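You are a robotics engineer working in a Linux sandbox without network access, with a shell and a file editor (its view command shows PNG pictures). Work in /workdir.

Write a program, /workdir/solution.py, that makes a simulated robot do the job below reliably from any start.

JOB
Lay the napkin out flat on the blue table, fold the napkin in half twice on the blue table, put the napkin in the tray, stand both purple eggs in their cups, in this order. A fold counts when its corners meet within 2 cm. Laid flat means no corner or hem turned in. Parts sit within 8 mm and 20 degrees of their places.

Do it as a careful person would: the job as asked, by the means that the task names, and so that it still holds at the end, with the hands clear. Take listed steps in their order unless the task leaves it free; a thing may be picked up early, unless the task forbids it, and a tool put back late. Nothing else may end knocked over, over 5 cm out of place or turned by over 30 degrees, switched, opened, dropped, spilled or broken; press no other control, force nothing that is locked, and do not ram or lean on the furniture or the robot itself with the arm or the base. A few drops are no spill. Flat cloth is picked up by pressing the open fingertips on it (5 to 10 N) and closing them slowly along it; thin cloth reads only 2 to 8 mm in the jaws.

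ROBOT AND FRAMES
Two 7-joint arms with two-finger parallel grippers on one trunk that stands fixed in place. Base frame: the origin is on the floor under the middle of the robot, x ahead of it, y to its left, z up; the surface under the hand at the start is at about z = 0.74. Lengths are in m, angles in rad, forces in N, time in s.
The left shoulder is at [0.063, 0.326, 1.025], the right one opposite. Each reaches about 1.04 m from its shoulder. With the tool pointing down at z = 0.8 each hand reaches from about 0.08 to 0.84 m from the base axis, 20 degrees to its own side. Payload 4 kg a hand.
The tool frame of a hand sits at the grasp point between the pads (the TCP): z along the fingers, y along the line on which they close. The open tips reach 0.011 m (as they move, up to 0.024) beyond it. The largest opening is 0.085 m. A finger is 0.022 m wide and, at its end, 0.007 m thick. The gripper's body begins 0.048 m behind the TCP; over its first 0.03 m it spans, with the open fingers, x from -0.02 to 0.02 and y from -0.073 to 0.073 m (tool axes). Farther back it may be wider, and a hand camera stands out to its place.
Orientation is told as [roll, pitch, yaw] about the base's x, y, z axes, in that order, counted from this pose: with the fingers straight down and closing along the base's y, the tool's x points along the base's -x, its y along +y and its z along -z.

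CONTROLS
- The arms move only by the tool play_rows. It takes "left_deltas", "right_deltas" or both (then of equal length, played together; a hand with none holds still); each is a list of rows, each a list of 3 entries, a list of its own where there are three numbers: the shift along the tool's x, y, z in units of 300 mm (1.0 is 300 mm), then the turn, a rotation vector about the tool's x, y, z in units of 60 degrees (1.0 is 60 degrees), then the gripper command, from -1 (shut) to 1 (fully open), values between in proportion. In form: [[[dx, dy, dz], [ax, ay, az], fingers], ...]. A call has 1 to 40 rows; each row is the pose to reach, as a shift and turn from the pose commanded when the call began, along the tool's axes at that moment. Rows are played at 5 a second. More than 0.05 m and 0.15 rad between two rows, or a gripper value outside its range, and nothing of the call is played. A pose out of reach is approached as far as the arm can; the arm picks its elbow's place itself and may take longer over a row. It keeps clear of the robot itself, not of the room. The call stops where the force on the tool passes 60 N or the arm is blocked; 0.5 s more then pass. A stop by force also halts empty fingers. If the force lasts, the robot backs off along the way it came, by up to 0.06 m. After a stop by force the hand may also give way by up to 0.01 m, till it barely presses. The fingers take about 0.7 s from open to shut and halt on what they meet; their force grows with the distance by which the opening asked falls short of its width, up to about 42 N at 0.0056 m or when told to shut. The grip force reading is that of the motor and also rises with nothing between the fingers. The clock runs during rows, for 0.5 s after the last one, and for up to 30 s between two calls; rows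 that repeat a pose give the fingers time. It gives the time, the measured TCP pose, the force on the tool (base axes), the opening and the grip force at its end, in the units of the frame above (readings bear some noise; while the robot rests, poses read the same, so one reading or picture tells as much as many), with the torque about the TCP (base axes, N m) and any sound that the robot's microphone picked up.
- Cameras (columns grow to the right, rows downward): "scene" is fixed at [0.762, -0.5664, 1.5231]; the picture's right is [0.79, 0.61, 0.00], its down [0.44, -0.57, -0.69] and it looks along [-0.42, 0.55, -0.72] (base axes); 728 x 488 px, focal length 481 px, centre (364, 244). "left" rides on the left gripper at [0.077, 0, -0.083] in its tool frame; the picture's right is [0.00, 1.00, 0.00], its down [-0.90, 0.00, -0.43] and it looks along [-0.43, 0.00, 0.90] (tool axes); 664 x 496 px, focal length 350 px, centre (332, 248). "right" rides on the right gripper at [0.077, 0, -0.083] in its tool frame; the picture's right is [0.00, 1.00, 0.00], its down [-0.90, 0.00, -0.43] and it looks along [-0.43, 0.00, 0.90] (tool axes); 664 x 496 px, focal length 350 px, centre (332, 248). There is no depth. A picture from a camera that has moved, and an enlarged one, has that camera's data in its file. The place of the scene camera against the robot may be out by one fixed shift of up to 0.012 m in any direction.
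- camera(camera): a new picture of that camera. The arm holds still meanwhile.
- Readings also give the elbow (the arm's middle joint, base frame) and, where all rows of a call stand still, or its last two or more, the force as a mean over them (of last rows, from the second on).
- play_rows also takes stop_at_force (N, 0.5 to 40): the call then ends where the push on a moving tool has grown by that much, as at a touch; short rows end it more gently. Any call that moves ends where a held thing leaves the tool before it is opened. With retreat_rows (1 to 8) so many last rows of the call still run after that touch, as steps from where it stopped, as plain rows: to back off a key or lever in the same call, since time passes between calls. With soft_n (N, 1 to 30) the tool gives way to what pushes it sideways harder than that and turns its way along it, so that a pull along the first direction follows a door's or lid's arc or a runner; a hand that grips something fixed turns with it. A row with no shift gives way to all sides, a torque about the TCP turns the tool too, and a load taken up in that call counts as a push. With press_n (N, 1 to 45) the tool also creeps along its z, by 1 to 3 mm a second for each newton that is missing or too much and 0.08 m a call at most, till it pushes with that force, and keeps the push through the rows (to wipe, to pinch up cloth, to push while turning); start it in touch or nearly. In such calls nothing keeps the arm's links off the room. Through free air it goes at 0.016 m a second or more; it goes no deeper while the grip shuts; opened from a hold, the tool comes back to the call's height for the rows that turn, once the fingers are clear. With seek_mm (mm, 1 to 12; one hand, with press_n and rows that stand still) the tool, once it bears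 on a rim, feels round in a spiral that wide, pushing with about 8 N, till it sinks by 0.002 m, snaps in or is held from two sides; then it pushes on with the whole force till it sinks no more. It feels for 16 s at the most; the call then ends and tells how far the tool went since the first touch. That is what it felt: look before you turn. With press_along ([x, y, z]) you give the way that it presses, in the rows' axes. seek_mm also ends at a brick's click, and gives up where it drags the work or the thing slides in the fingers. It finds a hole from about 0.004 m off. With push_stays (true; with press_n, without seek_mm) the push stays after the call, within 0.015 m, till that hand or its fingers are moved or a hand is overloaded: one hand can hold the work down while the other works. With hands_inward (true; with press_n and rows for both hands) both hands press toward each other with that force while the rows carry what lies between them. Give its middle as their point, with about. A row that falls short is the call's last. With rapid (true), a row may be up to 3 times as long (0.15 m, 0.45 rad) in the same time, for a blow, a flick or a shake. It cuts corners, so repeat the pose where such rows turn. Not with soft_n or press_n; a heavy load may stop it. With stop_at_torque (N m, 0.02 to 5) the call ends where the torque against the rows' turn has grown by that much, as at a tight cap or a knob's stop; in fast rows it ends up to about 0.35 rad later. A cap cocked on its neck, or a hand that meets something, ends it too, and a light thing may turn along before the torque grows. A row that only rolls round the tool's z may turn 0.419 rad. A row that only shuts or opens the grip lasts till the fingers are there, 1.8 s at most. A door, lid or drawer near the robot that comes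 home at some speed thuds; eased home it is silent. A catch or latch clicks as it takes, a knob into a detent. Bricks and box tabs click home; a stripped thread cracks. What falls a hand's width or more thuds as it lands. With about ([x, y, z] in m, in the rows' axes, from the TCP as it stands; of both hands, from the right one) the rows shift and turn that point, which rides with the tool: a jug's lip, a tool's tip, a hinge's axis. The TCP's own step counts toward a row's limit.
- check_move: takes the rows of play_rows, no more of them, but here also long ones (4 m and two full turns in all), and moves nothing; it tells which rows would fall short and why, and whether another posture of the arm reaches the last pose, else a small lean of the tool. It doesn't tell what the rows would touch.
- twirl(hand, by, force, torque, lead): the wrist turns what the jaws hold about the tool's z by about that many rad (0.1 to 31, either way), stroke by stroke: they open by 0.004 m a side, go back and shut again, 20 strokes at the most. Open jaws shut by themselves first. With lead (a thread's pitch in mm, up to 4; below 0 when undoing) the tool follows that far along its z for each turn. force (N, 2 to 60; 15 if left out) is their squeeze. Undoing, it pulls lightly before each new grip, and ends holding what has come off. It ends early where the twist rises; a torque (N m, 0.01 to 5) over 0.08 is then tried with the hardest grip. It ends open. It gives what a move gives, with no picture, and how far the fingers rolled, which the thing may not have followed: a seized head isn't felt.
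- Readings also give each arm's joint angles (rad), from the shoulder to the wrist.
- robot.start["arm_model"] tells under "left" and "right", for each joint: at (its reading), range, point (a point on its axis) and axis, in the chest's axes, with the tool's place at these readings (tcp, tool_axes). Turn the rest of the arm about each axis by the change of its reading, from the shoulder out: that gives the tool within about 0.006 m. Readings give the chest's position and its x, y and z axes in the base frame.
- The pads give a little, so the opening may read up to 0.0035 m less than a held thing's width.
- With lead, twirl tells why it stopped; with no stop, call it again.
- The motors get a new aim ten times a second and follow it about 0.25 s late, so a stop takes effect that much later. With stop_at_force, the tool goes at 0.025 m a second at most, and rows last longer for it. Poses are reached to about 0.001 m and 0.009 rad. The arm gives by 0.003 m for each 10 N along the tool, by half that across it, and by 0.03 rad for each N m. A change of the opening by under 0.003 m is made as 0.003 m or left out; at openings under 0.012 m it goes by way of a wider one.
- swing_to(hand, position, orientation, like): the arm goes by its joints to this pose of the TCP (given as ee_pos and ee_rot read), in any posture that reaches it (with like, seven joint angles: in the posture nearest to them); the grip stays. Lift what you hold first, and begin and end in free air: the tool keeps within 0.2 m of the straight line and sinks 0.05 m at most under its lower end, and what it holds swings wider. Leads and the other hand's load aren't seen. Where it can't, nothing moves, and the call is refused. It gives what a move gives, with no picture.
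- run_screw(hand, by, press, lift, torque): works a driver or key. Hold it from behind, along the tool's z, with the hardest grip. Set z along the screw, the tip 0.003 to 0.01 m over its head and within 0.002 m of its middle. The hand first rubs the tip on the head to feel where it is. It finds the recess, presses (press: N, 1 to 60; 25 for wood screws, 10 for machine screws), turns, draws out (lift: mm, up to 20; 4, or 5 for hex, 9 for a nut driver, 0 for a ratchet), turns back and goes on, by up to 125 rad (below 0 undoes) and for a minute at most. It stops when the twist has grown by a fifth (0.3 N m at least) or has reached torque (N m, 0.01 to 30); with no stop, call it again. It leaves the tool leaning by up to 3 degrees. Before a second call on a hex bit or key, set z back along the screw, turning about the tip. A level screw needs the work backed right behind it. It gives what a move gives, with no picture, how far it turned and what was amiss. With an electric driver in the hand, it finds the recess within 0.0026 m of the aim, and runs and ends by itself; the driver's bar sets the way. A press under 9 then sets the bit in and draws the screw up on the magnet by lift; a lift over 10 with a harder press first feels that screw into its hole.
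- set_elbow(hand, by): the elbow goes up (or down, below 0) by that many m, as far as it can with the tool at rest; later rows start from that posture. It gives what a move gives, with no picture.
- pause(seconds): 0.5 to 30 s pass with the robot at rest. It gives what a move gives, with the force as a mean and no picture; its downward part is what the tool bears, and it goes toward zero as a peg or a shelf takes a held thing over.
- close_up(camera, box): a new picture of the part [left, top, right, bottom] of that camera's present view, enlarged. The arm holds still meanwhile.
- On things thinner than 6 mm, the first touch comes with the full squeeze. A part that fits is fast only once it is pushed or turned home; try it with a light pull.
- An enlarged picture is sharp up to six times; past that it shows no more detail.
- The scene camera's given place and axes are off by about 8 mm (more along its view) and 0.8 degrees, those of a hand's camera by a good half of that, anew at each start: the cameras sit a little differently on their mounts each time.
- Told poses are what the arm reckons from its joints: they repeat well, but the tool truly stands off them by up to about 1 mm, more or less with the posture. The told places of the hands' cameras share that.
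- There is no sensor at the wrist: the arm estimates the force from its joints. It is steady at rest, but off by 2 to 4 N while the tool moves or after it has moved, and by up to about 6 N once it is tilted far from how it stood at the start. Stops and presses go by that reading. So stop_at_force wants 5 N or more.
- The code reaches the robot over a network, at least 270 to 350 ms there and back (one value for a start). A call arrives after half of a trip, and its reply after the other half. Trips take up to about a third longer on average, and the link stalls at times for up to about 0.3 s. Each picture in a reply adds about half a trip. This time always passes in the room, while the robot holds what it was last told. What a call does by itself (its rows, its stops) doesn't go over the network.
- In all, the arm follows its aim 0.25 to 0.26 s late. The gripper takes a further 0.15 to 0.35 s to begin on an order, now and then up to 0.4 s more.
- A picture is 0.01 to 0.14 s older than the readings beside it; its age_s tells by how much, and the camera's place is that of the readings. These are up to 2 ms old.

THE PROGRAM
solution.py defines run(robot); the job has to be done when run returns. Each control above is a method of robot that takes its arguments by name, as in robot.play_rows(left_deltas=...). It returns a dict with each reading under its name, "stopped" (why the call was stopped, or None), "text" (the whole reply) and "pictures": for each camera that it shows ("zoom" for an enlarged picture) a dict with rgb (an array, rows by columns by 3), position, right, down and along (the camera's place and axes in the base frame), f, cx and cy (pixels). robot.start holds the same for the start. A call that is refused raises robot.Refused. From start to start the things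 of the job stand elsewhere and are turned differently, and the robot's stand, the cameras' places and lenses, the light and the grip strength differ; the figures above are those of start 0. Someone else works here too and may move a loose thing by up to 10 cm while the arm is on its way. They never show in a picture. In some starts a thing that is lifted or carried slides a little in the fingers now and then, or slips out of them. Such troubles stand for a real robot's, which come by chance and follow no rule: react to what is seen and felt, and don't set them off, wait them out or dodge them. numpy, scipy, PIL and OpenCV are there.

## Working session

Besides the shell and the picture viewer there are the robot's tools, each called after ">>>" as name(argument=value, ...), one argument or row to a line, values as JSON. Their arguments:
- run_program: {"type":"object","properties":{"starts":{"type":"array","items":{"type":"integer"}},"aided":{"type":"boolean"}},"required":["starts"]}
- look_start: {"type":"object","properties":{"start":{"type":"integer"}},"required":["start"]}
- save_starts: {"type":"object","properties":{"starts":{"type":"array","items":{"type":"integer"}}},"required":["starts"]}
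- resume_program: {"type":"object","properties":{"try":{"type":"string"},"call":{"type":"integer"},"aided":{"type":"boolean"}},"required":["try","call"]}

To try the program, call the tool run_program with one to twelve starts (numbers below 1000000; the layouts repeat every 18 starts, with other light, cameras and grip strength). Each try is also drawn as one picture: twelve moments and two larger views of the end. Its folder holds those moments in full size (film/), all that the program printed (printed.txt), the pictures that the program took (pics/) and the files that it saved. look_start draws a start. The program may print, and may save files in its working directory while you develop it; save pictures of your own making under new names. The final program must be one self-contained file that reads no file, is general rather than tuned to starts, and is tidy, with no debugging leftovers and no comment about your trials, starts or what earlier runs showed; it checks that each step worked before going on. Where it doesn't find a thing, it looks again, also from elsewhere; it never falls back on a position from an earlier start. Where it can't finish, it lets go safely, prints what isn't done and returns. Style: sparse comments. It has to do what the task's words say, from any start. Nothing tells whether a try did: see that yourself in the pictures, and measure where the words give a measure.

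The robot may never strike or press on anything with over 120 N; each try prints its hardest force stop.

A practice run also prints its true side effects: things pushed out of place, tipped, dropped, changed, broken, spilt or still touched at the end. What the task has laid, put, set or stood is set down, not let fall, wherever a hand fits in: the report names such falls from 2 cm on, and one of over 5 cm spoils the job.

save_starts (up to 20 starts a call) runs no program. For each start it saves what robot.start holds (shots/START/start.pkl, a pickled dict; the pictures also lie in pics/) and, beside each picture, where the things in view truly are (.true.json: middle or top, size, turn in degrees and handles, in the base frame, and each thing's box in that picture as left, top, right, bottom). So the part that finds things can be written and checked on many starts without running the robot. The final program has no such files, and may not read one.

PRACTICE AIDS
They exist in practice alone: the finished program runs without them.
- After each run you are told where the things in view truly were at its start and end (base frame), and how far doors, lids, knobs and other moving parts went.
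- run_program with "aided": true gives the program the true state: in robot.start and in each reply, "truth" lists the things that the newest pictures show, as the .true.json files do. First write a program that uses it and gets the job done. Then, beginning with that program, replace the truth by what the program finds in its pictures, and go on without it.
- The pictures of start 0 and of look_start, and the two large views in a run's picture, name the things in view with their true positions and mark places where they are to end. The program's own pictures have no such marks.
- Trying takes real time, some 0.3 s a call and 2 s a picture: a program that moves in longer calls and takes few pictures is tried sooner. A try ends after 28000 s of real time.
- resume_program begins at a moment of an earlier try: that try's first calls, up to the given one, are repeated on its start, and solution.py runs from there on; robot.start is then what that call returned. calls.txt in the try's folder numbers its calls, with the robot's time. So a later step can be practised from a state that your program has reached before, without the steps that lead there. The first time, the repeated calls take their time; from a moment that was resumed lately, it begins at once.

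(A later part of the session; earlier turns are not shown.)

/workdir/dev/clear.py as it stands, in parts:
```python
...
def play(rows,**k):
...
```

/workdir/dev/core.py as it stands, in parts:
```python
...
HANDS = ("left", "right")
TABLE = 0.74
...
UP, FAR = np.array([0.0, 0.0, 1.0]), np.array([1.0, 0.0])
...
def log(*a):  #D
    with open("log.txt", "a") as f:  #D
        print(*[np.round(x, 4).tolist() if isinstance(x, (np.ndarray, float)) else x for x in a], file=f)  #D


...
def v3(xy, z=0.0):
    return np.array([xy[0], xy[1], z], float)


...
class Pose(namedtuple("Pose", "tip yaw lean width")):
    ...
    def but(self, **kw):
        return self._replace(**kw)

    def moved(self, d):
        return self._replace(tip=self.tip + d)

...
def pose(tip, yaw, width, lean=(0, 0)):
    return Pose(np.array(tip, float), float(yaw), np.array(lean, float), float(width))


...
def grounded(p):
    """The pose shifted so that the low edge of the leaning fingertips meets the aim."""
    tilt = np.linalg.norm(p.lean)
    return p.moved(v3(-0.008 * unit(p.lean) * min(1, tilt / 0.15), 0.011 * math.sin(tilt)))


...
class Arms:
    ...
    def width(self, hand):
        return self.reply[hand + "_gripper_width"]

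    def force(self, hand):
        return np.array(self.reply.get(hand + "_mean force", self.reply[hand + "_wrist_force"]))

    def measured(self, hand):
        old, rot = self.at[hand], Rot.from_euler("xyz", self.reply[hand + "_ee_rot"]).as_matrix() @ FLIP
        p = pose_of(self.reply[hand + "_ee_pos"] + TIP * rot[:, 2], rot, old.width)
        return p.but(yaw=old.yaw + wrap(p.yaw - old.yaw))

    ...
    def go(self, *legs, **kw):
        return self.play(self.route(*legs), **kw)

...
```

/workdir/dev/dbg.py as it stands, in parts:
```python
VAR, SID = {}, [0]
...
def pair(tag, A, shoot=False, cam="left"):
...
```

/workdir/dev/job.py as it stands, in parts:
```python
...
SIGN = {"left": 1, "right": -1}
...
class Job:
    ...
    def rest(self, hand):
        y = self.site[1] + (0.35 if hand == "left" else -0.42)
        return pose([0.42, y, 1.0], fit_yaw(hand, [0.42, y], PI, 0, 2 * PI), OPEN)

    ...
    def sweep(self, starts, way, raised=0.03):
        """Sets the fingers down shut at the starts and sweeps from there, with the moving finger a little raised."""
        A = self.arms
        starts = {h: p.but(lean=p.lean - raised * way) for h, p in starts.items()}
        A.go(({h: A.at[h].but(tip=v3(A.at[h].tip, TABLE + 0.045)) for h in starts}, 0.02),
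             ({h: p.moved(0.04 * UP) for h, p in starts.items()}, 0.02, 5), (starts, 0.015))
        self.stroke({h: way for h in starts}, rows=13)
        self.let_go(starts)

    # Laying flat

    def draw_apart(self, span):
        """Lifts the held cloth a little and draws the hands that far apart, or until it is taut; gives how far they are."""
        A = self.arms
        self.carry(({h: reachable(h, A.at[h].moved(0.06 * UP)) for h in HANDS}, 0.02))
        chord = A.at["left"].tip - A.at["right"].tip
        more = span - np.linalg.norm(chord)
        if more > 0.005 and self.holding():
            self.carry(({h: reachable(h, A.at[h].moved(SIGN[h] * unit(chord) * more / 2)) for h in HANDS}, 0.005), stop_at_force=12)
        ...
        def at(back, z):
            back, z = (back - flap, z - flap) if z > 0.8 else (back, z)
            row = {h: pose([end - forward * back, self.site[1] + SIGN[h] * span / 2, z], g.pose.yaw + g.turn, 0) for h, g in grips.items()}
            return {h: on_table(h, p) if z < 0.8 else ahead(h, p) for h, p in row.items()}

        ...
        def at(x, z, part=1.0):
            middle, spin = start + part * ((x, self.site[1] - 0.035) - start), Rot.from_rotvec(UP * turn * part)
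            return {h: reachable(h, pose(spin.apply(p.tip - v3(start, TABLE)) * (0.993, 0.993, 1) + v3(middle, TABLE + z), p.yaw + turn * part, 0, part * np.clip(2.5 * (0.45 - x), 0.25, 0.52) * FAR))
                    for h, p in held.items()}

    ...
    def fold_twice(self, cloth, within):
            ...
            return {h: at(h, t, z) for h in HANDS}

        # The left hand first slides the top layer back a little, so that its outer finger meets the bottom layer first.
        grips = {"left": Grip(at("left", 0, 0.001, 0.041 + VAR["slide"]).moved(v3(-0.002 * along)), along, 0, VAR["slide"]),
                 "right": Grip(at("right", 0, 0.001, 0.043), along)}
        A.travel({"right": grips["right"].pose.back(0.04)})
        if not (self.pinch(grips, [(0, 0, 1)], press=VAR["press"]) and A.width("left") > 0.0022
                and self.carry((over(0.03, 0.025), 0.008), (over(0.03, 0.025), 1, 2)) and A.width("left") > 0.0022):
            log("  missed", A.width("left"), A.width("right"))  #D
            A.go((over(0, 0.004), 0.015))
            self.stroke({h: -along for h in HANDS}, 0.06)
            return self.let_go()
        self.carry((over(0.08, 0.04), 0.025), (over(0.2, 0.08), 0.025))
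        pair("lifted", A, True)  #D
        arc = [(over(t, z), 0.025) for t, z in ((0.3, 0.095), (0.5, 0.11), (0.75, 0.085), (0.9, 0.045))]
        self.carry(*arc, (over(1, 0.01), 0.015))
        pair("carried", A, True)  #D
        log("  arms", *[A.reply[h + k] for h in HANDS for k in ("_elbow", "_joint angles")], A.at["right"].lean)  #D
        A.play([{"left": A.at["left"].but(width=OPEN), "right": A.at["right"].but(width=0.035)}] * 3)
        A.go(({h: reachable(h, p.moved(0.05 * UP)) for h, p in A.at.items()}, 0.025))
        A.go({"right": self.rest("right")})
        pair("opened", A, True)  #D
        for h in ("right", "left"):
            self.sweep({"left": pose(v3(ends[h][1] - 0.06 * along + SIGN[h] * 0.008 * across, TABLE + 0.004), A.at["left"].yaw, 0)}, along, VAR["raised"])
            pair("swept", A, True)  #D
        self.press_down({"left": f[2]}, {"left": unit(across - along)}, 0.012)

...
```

```bash
cd /workdir/dev; cat vis.py; wc -l egg.py
```

```text
def project(pic, pts):
    d = np.asarray(pts, float) - pic["position"]
    w = np.maximum(d @ pic["along"], 1e-6)
    return np.stack([d @ pic["right"] / w * pic["f"] + pic["cx"] - 0.5,
                     d @ pic["down"] / w * pic["f"] + pic["cy"] - 0.5], -1)


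def onto(pic, uv, z):
    u, v = (np.asarray(uv, float) + 0.5 - [pic["cx"], pic["cy"]]).T / pic["f"]
    ray = np.multiply.outer(u, pic["right"]) + np.multiply.outer(v, pic["down"]) + pic["along"]
    return pic["position"][:2] + ray[..., :2] * (z - pic["position"][2]) / ray[..., 2:]


def corrected(pic, mount):
    told = np.stack([pic["right"], pic["down"], pic["along"]], 1)
    right, down, along = (told @ Rot.from_rotvec(mount[:3]).as_matrix()).T
    return dict(pic, position=pic["position"] + told @ mount[3:], right=right, down=down, along=along)


class Plan:
    """A hand camera's picture laid onto a level plane; rows run along x, columns along y."""

    def __init__(self, pic, lo, hi, z, res=0.001):
        self.lo, self.res = np.array(lo, float), res
        self.grid = np.stack(np.meshgrid(np.arange(lo[0], hi[0], res), np.arange(lo[1], hi[1], res), indexing="ij"), -1)
        u, v = project(pic, np.insert(self.grid, 2, z, -1)).astype(np.float32).transpose(2, 0, 1)
        self.rgb = cv2.remap(pic["rgb"], u, v, cv2.INTER_LINEAR).astype(np.float32)
        rows, cols = pic["rgb"].shape[:2]
        fingers = np.interp(abs(u - pic["cx"]) / pic["f"], *FINGERS) if pic.get("open", True) else 0.05
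        self.seen = (u > 0) & (v > 0) & (u < cols - 1) & (v < rows - 1) & ((v - pic["cy"]) / pic["f"] < fingers)
        r, _, b = cv2.GaussianBlur(self.rgb, (0, 0), 0.7).transpose(2, 0, 1)
        self.warm = (r - b) / (r + b + 8)

    def xy(self, rc):
        return self.lo + np.asarray(rc, float) * self.res

    def at(self, img, xy):
        return ndimage.map_coordinates(img, np.moveaxis((xy - self.lo) / self.res, -1, 0), np.float32, order=1)

    def disc(self, across):
        n = int(across / self.res) | 1
        return cv2.getStructuringElement(cv2.MORPH_ELLIPSE, (n, n))

    def opened(self, mask, across):
        return cv2.morphologyEx(mask.astype(np.uint8), cv2.MORPH_OPEN, self.disc(across)) > 0

    def blobs(self, mask, least):
        n, labels, stats, _ = cv2.connectedComponentsWithStats(mask.astype(np.uint8))
        return [labels == i for i in sorted(range(1, n), key=lambda i: -stats[i, 4]) if stats[i, 4] * self.res ** 2 > least]


def find_tray(pic):
    """Middle of the tray and the direction of its long side."""
    plan = Plan(pic, (0.1, -0.6), (0.9, 0.3), RIM, 0.002)
    wood = plan.seen & (plan.warm > 0.15) & (plan.rgb[..., 0] > 0.95 * plan.rgb[..., 1])
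    pieces = plan.blobs(plan.opened(wood, 0.03), 0.001)
    for n in range(1, len(pieces) + 1):
        box = cv2.boxPoints(cv2.minAreaRect(plan.grid[np.any(pieces[:n], 0)].astype(np.float32))).astype(float)
        short, long = sorted((box[1] - box[0], box[2] - box[1]), key=np.linalg.norm)
        if dist([np.linalg.norm(long), np.linalg.norm(short)], TRAY) < 0.02:
            return box.mean(0), unit(long) * np.sign(long[0])
    return None


def find_rims(pic, near, within):
    """Middles of what look like cups' rims, the plainest first."""
    plan = Plan(pic, near - within - 0.07, near + within + 0.07, CUP_TOP)
    blue = np.log(cv2.GaussianBlur(plan.rgb[..., 2], (0, 0), 0.8) + 10)

    def ring(way, r):
        return np.roll(blue, tuple(np.rint(-way * r / plan.res).astype(int)), (0, 1))

    def exact(middle):
        radii = CUP_R + np.arange(-0.003, 0.003, 0.0001)
        ridge = sum(w * plan.at(blue, middle + WAYS[:, None] * (radii + d)[:, None]) for w, d in ((2, 0), (-1, 0.003), (-1, -0.003)))
        rim = middle + WAYS * radii[ridge.argmax(1), None]
        return optimize.least_squares(lambda c: np.linalg.norm(rim - c[:2], axis=1) - c[2], [*middle, CUP_R],
                                      loss="soft_l1", f_scale=0.0003).x[:2]

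    score = sum(np.clip(ring(w, CUP_R) - np.maximum(ring(w, CUP_R - 0.004), ring(w, CUP_R + 0.004)), -0.05, 0.1) for w in WAYS) / 32
    score[cv2.erode(plan.seen.astype(np.uint8), plan.disc(0.056), borderValue=0) == 0] = 0
    peaks = np.argwhere((score == ndimage.maximum_filter(score, 15)) & (score > 0.015))
    return [exact(plan.xy(p)) for p in sorted(peaks, key=lambda p: -score[tuple(p)])[:6]]


def find_cups(pic, near, within, eggs=()):
    """Middles of the two cups, the left one first; a cup may be hidden under one of the eggs."""
    places = find_rims(pic, near, within) + [egg[:2] for egg in eggs]
    pairs = (np.array([p, q]) for i, p in enumerate(places) for q in places[:i] if abs(dist(p, q) - CUP_GAP) < 0.006)
    return next((pair[np.argsort(-pair[:, 1])] for pair in pairs), None)


def calibrate(views):
    """Mount errors of the hand cameras from views (hand, picture, the cups in it); also the cups and the misfit."""
    pixels = [project(pic, np.insert(cups, 2, CUP_TOP, 1)) for _, pic, cups in views]

    def misfit(x):
        mount, cups = dict(zip(HANDS, x[:12].reshape(2, 6))), x[12:].reshape(2, 2)
        off = [onto(corrected(pic, mount[h]), uv, CUP_TOP) - cups for (h, pic, _), uv in zip(views, pixels)]
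        return np.concatenate([np.ravel([(d.mean(0) / 0.001, (d[0] - d[1]) / 0.0004) for d in off]),
                               x[:12] / np.tile([0.015] * 3 + [0.008] * 3, 2)])

    fit = optimize.least_squares(misfit, np.r_[np.zeros(12), views[-1][2].ravel()], loss="soft_l1", x_scale=0.01)
    return dict(zip(HANDS, fit.x[:12].reshape(2, 6))), fit.x[12:].reshape(2, 2), abs(fit.fun[:-12]).max()


def fit_line(pts):
    middle = pts.mean(0)
    _, s, axes = np.linalg.svd(pts - middle, full_matrices=False)
    return middle, axes[0], s[1] / math.sqrt(len(pts))


def begun_at(frame, way):
    """The anticlockwise corners, beginning at the side that faces that way."""
    return np.roll(frame, -min(range(4), key=lambda i: perp(unit(frame[i - 3] - frame[i])) @ way), 0)


def square_of(mm, a, b):
    return np.mgrid[-mm:mm + 1, -mm:mm + 1].reshape(2, -1).T @ np.array([a, b]) / 1000


KINDS = ((0, 0), (0, 1), (1, 0), (1, 1))
Corner = namedtuple("Corner", "p a b kind match")


class Cloth:
    """The napkin's outline in a plan, anticlockwise, a point to the millimetre."""

    def __init__(self, plan, mask, known):
        self.plan, self.mask = plan, mask
        self.area = mask.sum() * plan.res ** 2
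        self.middle = plan.grid[mask].mean(0)
        line = max(cv2.findContours(mask.astype(np.uint8), cv2.RETR_EXTERNAL, cv2.CHAIN_APPROX_NONE)[0], key=len)
        line = ndimage.gaussian_filter1d(plan.xy(line[:, 0, ::-1]), 1.0, axis=0, mode="wrap")
        line = np.vstack([line, line[:1]])
        run = np.r_[0, np.cumsum(np.linalg.norm(np.diff(line, axis=0), axis=1))]
        line = np.stack([np.interp(np.arange(0, run[-1], 0.001), run, k) for k in line.T], -1)
        self.line = line if cross(line, np.roll(line, -1, 0)).sum() > 0 else line[::-1]
        self.true = plan.at(cv2.erode(known.astype(np.uint8), plan.disc(0.008), borderValue=0), self.line) > 0.99
        self.whole = self.true.mean() > 0.995

    def index(self, p):
        return int(np.linalg.norm(self.line - p, axis=1).argmin())

    def gap(self, p):
        return dist(self.line[self.index(p)], p)

    def edge(self, p):
        """The place on the outline nearest to p, and the way inward from it."""
        part = self.line.take(self.index(p) + np.arange(-13, 14), axis=0, mode="wrap")
        return part.mean(0), perp(unit(part[-8:].mean(0) - part[:8].mean(0)))

    def weave(self, places, a, b, n, kinds=KINDS):
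        """Where among the places n by n checks start best: how well, there, and which of the first two stripes are yellow."""
        g = (np.arange(3 * n) + 0.5) / 3
        v = self.plan.at(self.plan.warm, places[:, None, None] + CHECK * (g[:, None, None] * a + g[:, None] * b)).reshape(len(places), -1)
        v -= v.mean(1, keepdims=True)
        models = [np.array([0, 0.33, 1])[((g.astype(int) + i) % 2)[:, None] + (g.astype(int) + j) % 2].ravel() for i, j in kinds]
        match = v @ np.array([unit(m - m.mean()) for m in models]).T / (np.linalg.norm(v, axis=1, keepdims=True) + 1e-9)
        i, k = np.unravel_index(match.argmax(), match.shape)
        return float(match[i, k]), places[i], kinds[k]

    def kind(self):
        """Whether the outermost stripes of the flat napkin are yellow, at its right and at its far hem."""
        f = self.facing(FAR)
        a, b = unit(f[1] - f[0]), unit(f[3] - f[0])
        return self.weave(f.mean(0) + square_of(5, a, b), a, b, 6)[2]

    def top_corner(self, centre, a, b, kind, least):
        """Follows the top layer's checks from the napkin's centre out to its corner of that kind; None if they break off."""
        p, kinds = centre + (2 * CHECK - 0.002) * (a + b), [kind, (1 - kind[0], 1 - kind[1])]
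        self.chain = []  #D
        for k in range(8):
            match, p, _ = self.weave(p + CHECK * (a + b) + square_of(3 if k else 14, a, b), a, b, 2, [kinds[k % 2]])
            self.chain.append(match)  #D
            if match < least:
                return None
        return p + 2 * CHECK * (a + b)

    def points(self):
        """The outline's pointed places, the likeliest true corners first."""
        c, n = self.line, len(self.line)
        a, b = np.roll(c, -14, 0) - c, np.roll(c, 14, 0) - c
        turn = np.arctan2(cross(a, b), (a * b).sum(1)) % (2 * PI)
        found = []
        for i in np.flatnonzero((turn == ndimage.minimum_filter1d(turn, 21, mode="wrap")) & (turn < 2.3)):
            sides = [(i + s * np.arange(3, 26)) % n for s in (1, -1)]
            (m, a, bend_a), (k, b, bend_b) = (fit_line(c[s]) for s in sides)
            a, b = a * np.sign(a @ (m - c[i])), b * np.sign(b @ (k - c[i]))
            if cross(a, b) > 0.5 and self.true[sides].all():
                p = m + a * cross(k - m, b) / cross(a, b)
                (small, _, kind), (large, _, same) = (max((self.weave(p[None], a * s, b * s, k) for s in (0.92, 1, 1.1)), key=lambda w: w[0]) for k in (2, 3))
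                kind, same = sum(kind), sum(same)
                faults = 0.6 * max(abs(a @ b) - 0.2, 0) + 200 * max(bend_a, bend_b, 0.0006) - 0.12 + 60 * max(dist(p, c[i]) - 0.003, 0)
                found.append(Corner(p, a, b, kind, 0.7 * small + 0.3 * large * (kind == same) - faults))
        return sorted(found, key=lambda k: -k.match)

    def frame(self):
        """The four corners of the outline's straight sides, anticlockwise."""
        box = cv2.boxPoints(cv2.minAreaRect(self.line.astype(np.float32))).astype(float)
        box = box if cross(box[1] - box[0], box[2] - box[1]) > 0 else box[::-1]
        sides = []
        for p, q in zip(box, np.roll(box, -1, 0)):
            along, depth = (self.line - p) @ unit(q - p), (self.line - p) @ perp(unit(q - p))
            part = self.line[(along > 0.03) & (along < dist(p, q) - 0.03) & (depth < 0.05)]
            part = part if len(part) > 20 else np.linspace(p, q)
            for _ in range(3):
                middle, way, _ = fit_line(part)
                part = part[(part - middle) @ perp(way) * np.sign(way @ (q - p)) < 0.005]
            sides.append((middle, way))
        return np.array([m + a * cross(k - m, b) / cross(a, b) for (m, a), (k, b) in zip(sides, sides[-1:] + sides)])

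    def flat(self, share, side, blunt, dent):
        """Whether it shows that share of a square, with no shorter side, no blunter corner and no deeper dent."""
        if self.area < share * SIDE ** 2:
            return False
        frame = self.frame()
        sides = np.roll(frame, -1, 0) - frame
        within = np.min([(self.line - p) @ perp(unit(s)) for p, s in zip(frame, sides)], 0)
        log("  square", float(self.area / SIDE ** 2), float(np.linalg.norm(sides, axis=1).min()), [round(1000 * self.gap(p)) for p in frame], float(within.max()))  #D
        return np.linalg.norm(sides, axis=1).min() > side and max(map(self.gap, frame)) < blunt and within.max() < dent

    def facing(self, way):
        return begun_at(self.frame(), way)

    def folds(self, crease):
        """How often it is folded in half, roughly, with the first crease facing that way; 0 if not so."""
        if not 0.2 < self.area / SIDE ** 2 < 0.56:
            return 0
        f = self.facing(crease)
        sides = np.linalg.norm(np.roll(f, -1, 0) - f, axis=1)
        count = 1 if sides[0] > 0.26 else 2
        return count * int(abs(sides * (count / 2, 1, count / 2, 1) - SIDE / 2).max() < 0.03 and perp(unit(f[0] - f[1])) @ crease > 0.9)

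    def faults(self, crease, kind, slack=0.0):
        """For each open corner of the folded napkin that does not meet, by its side, how far its top layer is off; None if turned in."""
        f, (i, j) = self.facing(crease), kind
        sides, middle = np.linalg.norm(np.roll(f, -1, 0) - f, axis=1), (f[0] + f[1]) / 2
        across, found = unit(f[2] + f[3] - 2 * middle), {}
        if sides[0] > 0.26:
            quarters = {"left": (middle, f[1], f[2], (1 - i, 1 - j), sides[1]), "right": (middle, f[0], f[3], (i, 1 - j), sides[3])}
        else:
            quarters = {"left": (f[0], f[1], f[2], (i, j), sides)}
        for h, (centre, end, corner, stripes, sizes) in quarters.items():
            top = self.top_corner(centre, unit(end - centre), across, stripes, 0.72 - 15 * slack)
            log("  corner", h, np.rint(sizes * 1000), round(1000 * self.gap(corner)), round(min(self.chain), 2), top is not None and np.rint(1000 * (top - corner)))  #D
            if top is None or dist(top, corner) > 0.0135 + slack or self.gap(corner) > 0.011 + slack or abs(sizes - 0.1775).max() > 0.0145 + slack:
                found[h] = None if top is None else top - corner
        return found


def find_cloth(plan, known, near=None):
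    """The checked cloth among the warm-coloured patches of the known part of the plan."""
    known = known & plan.seen
    if known.mean() < 0.1:
        return None
    table = np.percentile(plan.warm[known], 10)
    checks = abs(plan.warm - cv2.blur(plan.warm, plan.disc(0.03).shape)) > 0.08
    yellow = (plan.rgb[..., 1] > 1.4 * plan.rgb[..., 2]) & (plan.rgb[..., 0] > plan.rgb[..., 1])
    blobs = plan.blobs(plan.opened(known & (plan.warm > table + 0.17), 0.003), 0.001)
    blobs = [b for b in blobs if checks[b].mean() > 0.2 and yellow[b].mean() > 0.08]
    if near is not None:
        blobs.sort(key=lambda b: np.linalg.norm(plan.grid[b] - near, axis=1).min())
    return Cloth(plan, ndimage.binary_fill_holes(blobs[0]), known) if blobs else None


def find_cloth_in_tray(pic, tray, way, hand=(0, 0)):
    """The napkin on the tray's floor, where its white and yellow checks differ from the wood, but for the part round the hand."""
    plan = Plan(pic, tray - 0.22, tray + 0.22, TRAY_FLOOR + 0.005)
    u, v = (plan.grid - tray) @ way, (plan.grid - tray) @ perp(way)
    floor = plan.seen & (abs(u) < TRAY[0] / 2 - 0.012) & (abs(v) < TRAY[1] / 2 - 0.012)
    yellow = plan.opened(floor & (plan.warm > np.median(plan.warm[floor]) + 0.15), 0.005)
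    white = plan.opened(floor & (plan.warm < np.median(plan.warm[floor]) - 0.12), 0.005)
    white &= (u < 0.095) | (abs(v) > 0.07)
    checked = cv2.morphologyEx((yellow | white).astype(np.uint8), cv2.MORPH_CLOSE, np.ones((31, 31))) > 0
    blobs = plan.blobs(checked & (np.linalg.norm(plan.grid - hand, axis=2) > 0.06), 0.01)
    if not blobs:
        return None
    hull = cv2.convexHull(cv2.findNonZero(blobs[0].astype(np.uint8)))
    return Cloth(plan, cv2.fillConvexPoly(np.zeros(floor.shape, np.uint8), hull, 1) > 0, floor)


Egg = namedtuple("Egg", "middle axis")


def find_eggs(pic, z=CUP_TOP):
    """For each egg its rough middle, taken to be that high, and its outline as the normals of planes that touch it."""
    r, g, b = cv2.GaussianBlur(pic["rgb"].astype(np.float32), (0, 0), 1.0).transpose(2, 0, 1)
    purple = cv2.morphologyEx((np.minimum(r, b) > 1.1 * g + 2).astype(np.uint8), cv2.MORPH_OPEN, np.ones((5, 5)))
    for line in cv2.findContours(purple, cv2.RETR_EXTERNAL, cv2.CHAIN_APPROX_NONE)[0]:
        extent = ((line[:, 0] + 0.5 - [pic["cx"], pic["cy"]]) @ WAYS.T).max(0) + 0.3
        normals = np.c_[WAYS, -extent / pic["f"]] @ np.array([pic["right"], pic["down"], pic["along"]])
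        normals /= np.linalg.norm(normals, axis=1, keepdims=True)
        ray = np.linalg.lstsq(normals, np.full(len(WAYS), -0.023), rcond=None)[0]
        scale = (z - pic["position"][2]) / ray[2]
        if 0.7 < scale < 1.35:
            yield pic["position"] + ray * scale, normals[normals[:, 2] > -0.25]


def fit_egg(views, near):
    """The egg, its axis toward the pointed end, that fits the views (camera's place, outline); None if none does."""
    if len(views) < 2:
        return None
    normals, offsets = np.vstack([n for _, n in views]), np.concatenate([n @ (eye - near) for eye, n in views])

    def misfit(x):
        u = normals @ unit(x[3:])
        bulge = np.sqrt(EGG_R ** 2 * (1 - u * u) + (EGG_L * u) ** 2) - EGG_POINT * u * (1 - u * u)
        return np.r_[normals @ x[:3] + 1000 * (bulge - offsets), np.linalg.norm(x[3:]) - 1]

    fits = [optimize.least_squares(misfit, [0, 0, 0, *axis], loss="soft_l1", f_scale=0.3)
            for axis in (UP, *map(v3, WAYS[::8]), *(unit(v3(way, 1)) for way in WAYS[4::8]))]
    best = min(fits, key=lambda fit: (fit.x[5] < -0.4, fit.cost))
    axis = unit(best.x[3:])
    log("  fit", len(views), near + best.x[:3] / 1000, axis, float(np.median(abs(best.fun))))  #D
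    return Egg(near + best.x[:3] / 1000, axis) if np.median(abs(best.fun)) < 1 else None
64 egg.py
```

```bash
cd /workdir/dev; cat fq.sh; F='@(carried|look|opened|swept)|missed|FOLD' ./fq.sh ../runs/080_start{27,28,29,33,36,39,26} | cut -c1-150; cat t35.py
```

```text
#!/bin/bash
for r in "$@"; do echo "== $(basename $r)"; awk '/^VARIANT/{s=1; printf "\n"; next} /^REDO/{print; s=0} /^CYCLE/{s=0; printf "%s ", $2} /^SLIDE/{printf "slide "} /!|Error|^TRAY|REJECT|DONE/{print; next} s{print}' $r/log.txt | grep -E "${F:-^w|^slide|@(carried|look)|FOLD|MEND|corner|missed|lost|!|Error|TRAY|REDO|REJECT|DONE}" | awk '!(p==$0){print} {p=$0}' | sed -E "s/ \[\]//; s/\('(l|r)[a-z]+', \[([^]]*)\], [0-9.]+, /(\1 \2 /g; s/\.0\b//g; s/'//g; s/, /,/g; s/  corner (l|r)[a-z]+/ \1/; s/ open / /" | awk '{ if ($0 ~ /^ [lr] |^FOLD|^MEND|^REDO/) printf " %s", $0; else printf "\n%s", $0 } END {print ""}' | cut -c1-250; done
== 080_start27

  @look [-1,-2,-4] [2,4,-1] B [7,36,-1] [39,41,2] FOLD 248.6 0.5 gap [5,5]
  missed 0.002 0.0026
  @look [-349,-14,1] [-354,-5,1] B [-1,0,0] [0,-1,-1] FOLD 271.8 0.48 gap [3,10]
  @carried [-45,-4,25] [-58,-16,10] B [-4,0,0] [-4,1,3] [0.0023,0.002]
  @opened [11,-18,22] [-56,-4,9] B [-5,2,0] [-5,3,0]
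  @swept [24,0,6] [25,-6,15] B [-5,4,0] [-4,5,-2]
  @swept [25,1,6] [27,-4,7] B [-9,6,0] [-8,7,-2]
  @look [25,1,6] [27,-4,7] B [-9,6,0] [-8,7,-2] FOLD 335 0.28 gap 28
== 080_start28

  @look [2,-2,-6] [2,-2,-8] B [68,6,6] [66,8,-1] FOLD 143.3 0.51 gap [7,8]
  @carried [-15,-29,34] [-67,-15,4] B [2,0,0] [3,-1,0] [0.0024,0.0024]
  @opened [-30,-19,48] [-66,-8,12] B [2,0,0] [3,-1,-1]
  @swept [16,-5,0] [2,-3,4] B [2,0,0] [3,0,-5]
  @swept [16,-5,0] [3,-1,4] B [-1,0,0] [0,0,-5]
  @look [16,-5,0] [3,-1,4] B [-1,0,0] [0,0,-5] FOLD 201.1 0.26 gap 17
== 080_start29

  @look [2,3,0] [4,4,-15] B [-19,60,0] [-15,60,5] FOLD 182.7 0.5 gap [4,16]
  missed 0.0021 0.0035
  @look [-341,1,15] [-348,-8,0] B [-4,-2,0] [-4,-1,0] FOLD 204.9 0.5 gap [4,19]
  @carried [-19,-23,36] [-53,-13,17] B [1,4,0] [0,2,0] [0.0028,0.0021]
  @opened [4,-1,1] [-9,-4,19] B [1,4,0] [1,2,0]
  @swept [4,-1,1] [-10,-4,20] B [1,3,0] [1,1,0]
  @swept [15,8,0] [19,8,11] B [2,3,0] [1,2,0]
  @look [15,9,0] [19,8,12] B [2,3,0] [1,2,0] FOLD 265.8 0.27 gap 27
== 080_start33

  @look [1,-3,-1] [0,-5,-1] B [38,3,1] [32,7,2] FOLD 186.7 0.5 gap [3,5]
  missed 0.0019 0.0031
  @look [-334,-9,6] [-328,-12,0] B [-7,-4,0] [-6,-4,0] FOLD 212.9 0.48 gap [2,9]
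  @carried [-25,-7,30] [-20,-2,6] B [-2,1,0] [-2,2,0] [0.0077,0.0043]
  @opened [13,-6,6] [-18,-1,1] B [-2,2,0] [-2,2,0]
  @swept [14,-5,6] [-18,0,1] B [-2,0,0] [-2,1,0]
  @swept [14,-6,6] [-18,1,1] B [-6,2,0] [-6,2,0]
  @look [14,-6,5] [-18,1,1] B [-6,2,0] [-6,2,0] FOLD 276.9 0.26 gap 33
  @look [15,-5,5] [-17,-1,1] B [-7,7,0] [-6,7,0] FOLD 319.1 0.26 gap 32
== 080_start36

  @look [0,-6,-6] [-1,-7,-1] B [0,-14,6] [14,-13,1] FOLD 120.9 0.51 gap [7,8]
  missed 0.0016 0.0029
  @look [-351,-18,0] [-346,-7,0] B [-9,-5,0] [-9,-6,0] FOLD 144.7 0.49 gap [9,12]
  @carried [-13,-7,34] [-25,-15,30] B [-1,-2,0] [-1,-1,-1] [0.0029,0.0043]
  @opened [13,-9,0] [-5,-2,3] B [-1,-1,0] [-1,0,-5]
  @swept [26,4,0] [23,-1,1] B [0,-1,0] [0,0,-5]
  @swept [25,6,0] [24,2,1] B [-4,-1,0] [-4,0,-5]
  @look [25,6,0] [24,2,1] B [-4,-1,0] [-4,0,-5] FOLD 205.7 0.27 gap 32
== 080_start39

  @look [0,2,-1] [-1,-1,-2] B [14,16,1] [7,19,2] FOLD 210.8 0.51 gap [2,2]
  @carried [-46,-2,21] [-43,1,3] B [-5,0,0] [-5,1,0] [0.0031,0.0027]
  @opened [-36,7,12] [-41,3,3] B [4,0,0] [4,1,0]
  @swept [52,0,5] [-51,-9,4] B [4,-2,0] [4,-1,0]
  @swept [52,1,4] [38,1,6] B [0,0,0] [0,1,0]
  @look [52,2,4] [39,1,6] B [0,0,0] [0,1,0] FOLD 269.1 0.28 gap 52
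== 080_start26

  @look [6,-1,-4] [2,3,-1] B [0,46,3] [-5,50,1] FOLD 181.5 0.5 gap [4,7]
  @carried [-65,-5,10] [-65,-1,7] B [1,0,0] [1,-1,1] [0.004,0.0044]
  @opened [-5,4,17] [-10,7,18] B [0,0,0] [1,0,-1]
  @swept [-5,4,17] [-11,7,17] B [1,-2,0] [1,-2,-2]
  @swept [-3,6,12] [-9,9,9] B [-1,-2,0] [-1,-1,-1]
  @look [-3,6,9] [-9,10,7] B [-1,-2,0] [-1,-1,-2] FOLD 240.1 0.26 gap 18
from dv import *
T=[]
for r in sys.argv[1:]:
    ds=[d for d in pics(r)]
    i=[k for k,d in enumerate(ds) if d['tag']=='lifted']
    if not i: continue
    i=i[0]; aft=[d for d in ds[i:] if d['tag']=='folded'][:1]
    row=[]
    for d in ds[i:i+5]:
        row.append(cv2.resize(np.array(Image.open(d['file']).convert('RGB')),(267,200),interpolation=cv2.INTER_AREA))
    for d in aft: row.append(tile(d,0.26,200,np.array(d['nap']['centre'][:2])))
    T.append(np.hstack(row))
sheet(T,1)
```

```bash
cd /workdir/dev; python t35.py ../runs/080_start{27,29,33,36,39}; ls -la ../w/m.png
```

```text
-rw-r--r-- 1 agent agent 1890434 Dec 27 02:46 ../w/m.png
```

View /workdir/w/m.png

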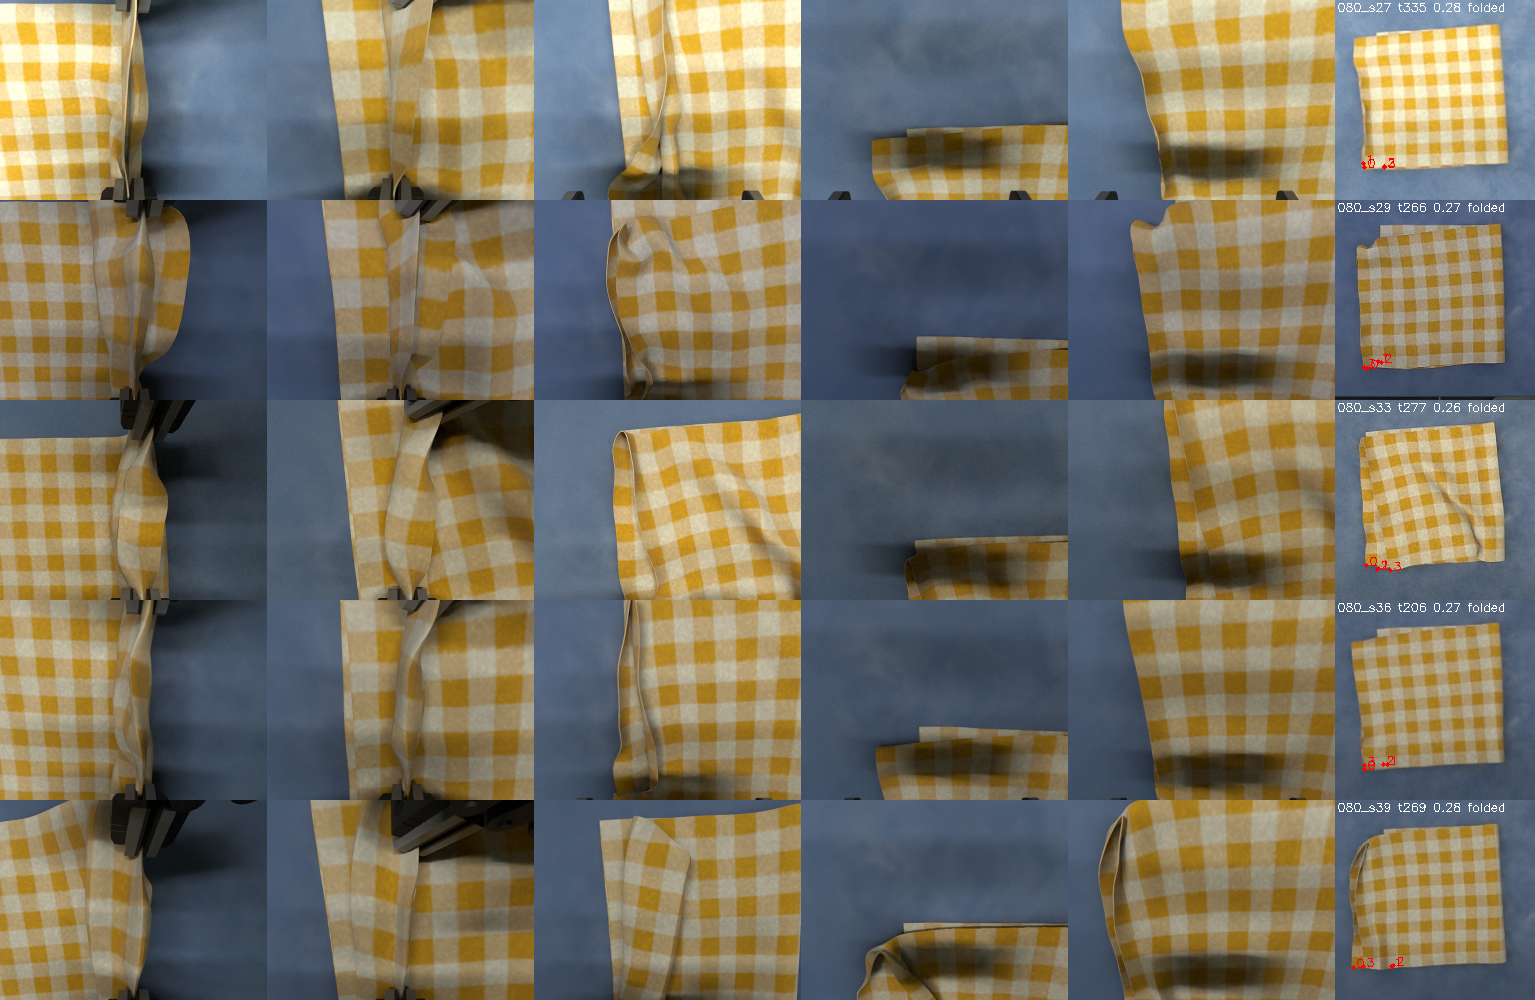

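```bash
cd /workdir/dev; cp job.py job_v80.py; python - <<'E'
s=open('job.py').read()
s=s.replace('''    # Laying flat
''','''    def set_down(self, hand, p):
        """Brings the shut fingers to the pose, by a low way over the cloth."""
        A = self.arms
        A.go(({hand: A.at[hand].but(tip=v3(A.at[hand].tip, TABLE + 0.045))}, 0.02), ({hand: p.moved(0.04 * UP)}, 0.025, 5), ({hand: p}, 0.015))

    def iron(self, point, way):
        """The right hand holds the cloth down while the left one strokes it that way, out over the point."""
        A = self.arms
        behind, lean = (0.125, 0.6) if VAR["iron"] else (0.145, 0.85)
        pin = grounded(pose(v3(point - behind * way, TABLE + 0.003), A.at["right"].yaw, 0, -lean * way))
        self.set_down("right", pin)
        A.play([{"right": A.at["right"]}] * 5, press_n=11, press_along=(-UP @ pin.rot).tolist(), push_stays=True)
        log("  pinned", A.at["right"].tip - pin.tip, A.force("right"))  #D
        if VAR["iron"]:
            start = grounded(pose(v3(point - 0.055 * way, TABLE + 0.003), A.at["left"].yaw, 0, 0.3 * way))
            self.set_down("left", start)
            now = A.at["left"]
            A.play([{"left": now.moved(v3(way) * d)} for d in [0] * 4 + list(np.arange(1, 13) * 0.006)], press_n=4, press_along=(-UP @ now.rot).tolist())
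            log("  ironed", A.at["left"].tip - start.tip, A.force("left"), A.force("right"))  #D
            A.go(({h: A.at[h].moved(0.045 * UP) for h in HANDS}, 0.02))
        else:
            self.sweep({"left": pose(v3(point - 0.06 * way, TABLE + 0.004), A.at["left"].yaw, 0)}, way, 0.05)
            log("  ironed", A.force("left"), A.force("right"))  #D
            A.go(({"right": A.at["right"].moved(0.045 * UP)}, 0.02))
        log("  off", *[A.measured(h).tip - A.at[h].tip for h in HANDS])  #D

    # Laying flat
''')
s=s.replace('''        A.go({"right": self.rest("right")})
        pair("opened", A, True)  #D
        for h in ("right", "left"):
            self.sweep({"left": pose(v3(ends[h][1] - 0.06 * along + SIGN[h] * 0.008 * across, TABLE + 0.004), A.at["left"].yaw, 0)}, along, VAR["raised"])
            pair("swept", A, True)  #D
''','''        A.go({"right": A.at["right"].moved(v3(-0.14 * along))})
        pair("opened", A, True)  #D
        for h in ("right", "left"):
            self.iron(ends[h][1] - 0.008 * across, along)
            pair("swept", A, True)  #D
        A.go({"right": self.rest("right")})
''')
s=s.replace('''            log("  missed", A.width("left"), A.width("right"))  #D
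''','''            log("  missed", A.width("left"), A.width("right"))  #D
            pair("raised", A, True)  #D
''')
open('job.py','w').write(s)
E
grep -n "SIGN\[h\] \* 0.008" job_v80.py; cat clear.py; cat mock.py mk.py
```

```text
483:            self.sweep({"left": pose(v3(ends[h][1] - 0.06 * along + SIGN[h] * 0.008 * across, TABLE + 0.004), A.at["left"].yaw, 0)}, along, VAR["raised"])
"""capsule clearance between arms along fold_twice in the mock"""
import subprocess,sys
code='''
import builtins
VAR.update(short=0.072, aside=0.003, press=8, tilt=0.04, raised=0.09, slide=0.01)
def caps(h,p):
    s,w=SHOULDER[h],p.wrist; d=dist(s,w); u=unit(w-s); al=(UPPER_ARM**2-FOREARM**2+d*d)/(2*d); up=unit(UP-u*u[2])
    e=s+u*al+up*math.sqrt(max(UPPER_ARM**2-al*al,0))
    return np.vstack([np.linspace(s,e,15),np.linspace(e,w,15),np.linspace(w,p.back(0.25).tip,4)])
def boxd(p,q):
    pts=(p.tip+HAND_POINTS@p.rot.T-q.tip)@q.rot
    pts=np.c_[pts[:,0],abs(pts[:,1]),-pts[:,2]]
    return min(np.linalg.norm(np.maximum(np.maximum(np.array(b)[:,0]-pts,pts-np.array(b)[:,1]),0),axis=1).min() for b in HAND_BOXES)
out=[];LE=[]
old=A.play
def play(rows,**k):
    now=dict(A.at); w=(9,9,9,0)
    for r in rows:
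        now.update(r); a,b=caps('left',now['left']),caps('right',now['right'])
        R=[dist(now[h].wrist,SHOULDER[h]) for h in HANDS]
        w=(min(w[0],np.linalg.norm(a[:,None]-b,axis=2).min()),min(w[1],boxd(now['left'],now['right'])),min(w[2],*R),max(w[3],*R))
    out.append(tuple(round(1000*x) for x in w))
    LE[:]=max([LE or [0,0]]+[np.round(r['right'].lean,2).tolist() for r in rows if 'right' in r],key=lambda l:-l[1])
    return old(rows,**k)
A.play=play
class C:
    def facing(s,w): 
        x,y=max(J.edge+0.04,0.295)+0.177,J.site[1]-0.035
        return np.array([[x,y-.177],[x,y+.177],[x-.177,y+.177],[x-.177,y-.177]])
A.travel({'left':aimed('left',v3(J.site,TABLE),0.66,lean=(-0.3,0)),'right':J.rest('right')})
J.fold_twice(C(),0.121)
A.travel({'left':aimed('left',v3(J.site,TABLE),0.66,lean=(-0.3,0)),'right':J.rest('right')})
print('RES',J.tray,out[2:9],LE)
'''
for sid in map(int,sys.argv[1:]):
    r=subprocess.run(['python','mk.py',str(sid),code],capture_output=True,text=True)
    print(sid,[l.replace(' ','') for l in r.stdout.split('\n') if l.startswith('RES')],r.stderr[-400:])
import pickle, json, sys, os, runpy, numpy as np, math
from scipy.spatial.transform import Rotation as Rot
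F=np.diag([-1.,1,-1])
class Robot:
    class Refused(Exception): pass
    def __init__(s,n):
        s.start=pickle.load(open(f'/workdir/shots/{n}/start.pkl','rb'))
        s.truth=sum((json.load(open(f'/workdir/shots/{n}/pics/000_{c}.true.json'))['things'] for c in ('scene','right')),[])
        s.start['truth']=s.truth; s.r=dict(s.start); s.n=0
    def play_rows(s,**k):
        for h in ('left','right'):
            rows=k.get(h+'_deltas')
            if not rows: continue
            assert len(rows)<=40
            R=Rot.from_euler('xyz',s.r[h+'_ee_rot']).as_matrix()@F; p=np.array(s.r[h+'_ee_pos']); q0,Q0=p,R
            for d,a,g in rows:
                q=p+R@np.array(d)*0.3; Q=R@Rot.from_rotvec(np.array(a)*math.pi/3).as_matrix()
                assert np.linalg.norm(q-q0)<0.05 and Rot.from_matrix(Q0.T@Q).magnitude()<0.15
                q0,Q0=q,Q
            s.r[h+'_ee_pos']=q.tolist(); s.r[h+'_ee_rot']=Rot.from_matrix(Q@F).as_euler('xyz').tolist(); s.r[h+'_gripper_width']=max(0.002,(g+1)/2*0.085)
        s.r['time']+=len(rows or k['left_deltas'])*0.2+0.9
        return dict(s.r)
    def swing_to(s,hand,position,orientation,like=None):
        s.r[hand+'_ee_pos']=position; s.r[hand+'_ee_rot']=orientation; return dict(s.r)
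    def camera(s,camera):
        T=[t for t in s.truth if t['name']=='napkin'][0]; s.n+=1
        T.update(own_corners=[[.3,0,.74],[.3,.35,.74],[.65,.35,.74],[.65,0,.74]],lies_open=0.95,centre=[.475,.175,.74])
        return dict(pictures={camera:s.start['pictures'][camera]},truth=s.truth)
    def close_up(s,camera,box): return dict(pictures={'zoom':s.start['pictures'][camera]},truth=s.truth)
os.chdir('/tmp'); open('log.txt','w')
runpy.run_path('/workdir/solution.py')['run'](Robot(int(sys.argv[1])))
print(open('log.txt').read()[-int(sys.argv[2]):])
"""kinematic mock: mk.py sid 'code using J, A'"""
import pickle, json, sys, os, runpy, numpy as np, math
from scipy.spatial.transform import Rotation as Rot
F=np.diag([-1.,1,-1])
class Robot:
    class Refused(Exception): pass
    def __init__(s,n):
        s.start=pickle.load(open(f'/workdir/shots/{n}/start.pkl','rb')); s.r=dict(s.start,stopped=None,text='')
    def play_rows(s,rapid=False,**k):
        for h in ('left','right'):
            rows=k.get(h+'_deltas')
            if not rows: continue
            assert len(rows)<=40
            R=Rot.from_euler('xyz',s.r[h+'_ee_rot']).as_matrix()@F; p=np.array(s.r[h+'_ee_pos']); q0,Q0=p,R; n=len(rows)
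            for d,a,g in rows:
                q=p+R@np.array(d)*0.3; Q=R@Rot.from_rotvec(np.array(a)*math.pi/3).as_matrix()
                assert np.linalg.norm(q-q0)<0.05*(1+2*rapid) and Rot.from_matrix(Q0.T@Q).magnitude()<0.15*(1+2*rapid)
                q0,Q0=q,Q
            s.r[h+'_ee_pos']=q.tolist(); s.r[h+'_ee_rot']=Rot.from_matrix(Q@F).as_euler('xyz').tolist(); s.r[h+'_gripper_width']=max(0.003,(g+1)/2*0.085)
        s.r['time']+=n*0.2+0.9
        print(round(s.r['time'],1),n,*[np.round(s.r[h+'_ee_pos']+s.r[h+'_ee_rot']+[s.r[h+'_gripper_width']],3).tolist() for h in ('left','right') if h+'_deltas' in k],*[x for x in k if 'deltas' not in x])
        return dict(s.r)
    def swing_to(s,hand,position,orientation,like=None):
        s.r[hand+'_ee_pos']=position; s.r[hand+'_ee_rot']=orientation; return dict(s.r)
    def close_up(s,camera,box): return dict(pictures={'zoom':s.start['pictures'][camera]})
os.chdir('/tmp'); open('log.txt','w')
G=runpy.run_path('/workdir/solution.py'); G=G['run'].__globals__
sid=int(sys.argv[1]); G['J']=J=G['Job'](Robot(sid)); G['A']=J.arms; G['quick'](J,sid); J.arms.seen={}
exec(sys.argv[2],G)
```

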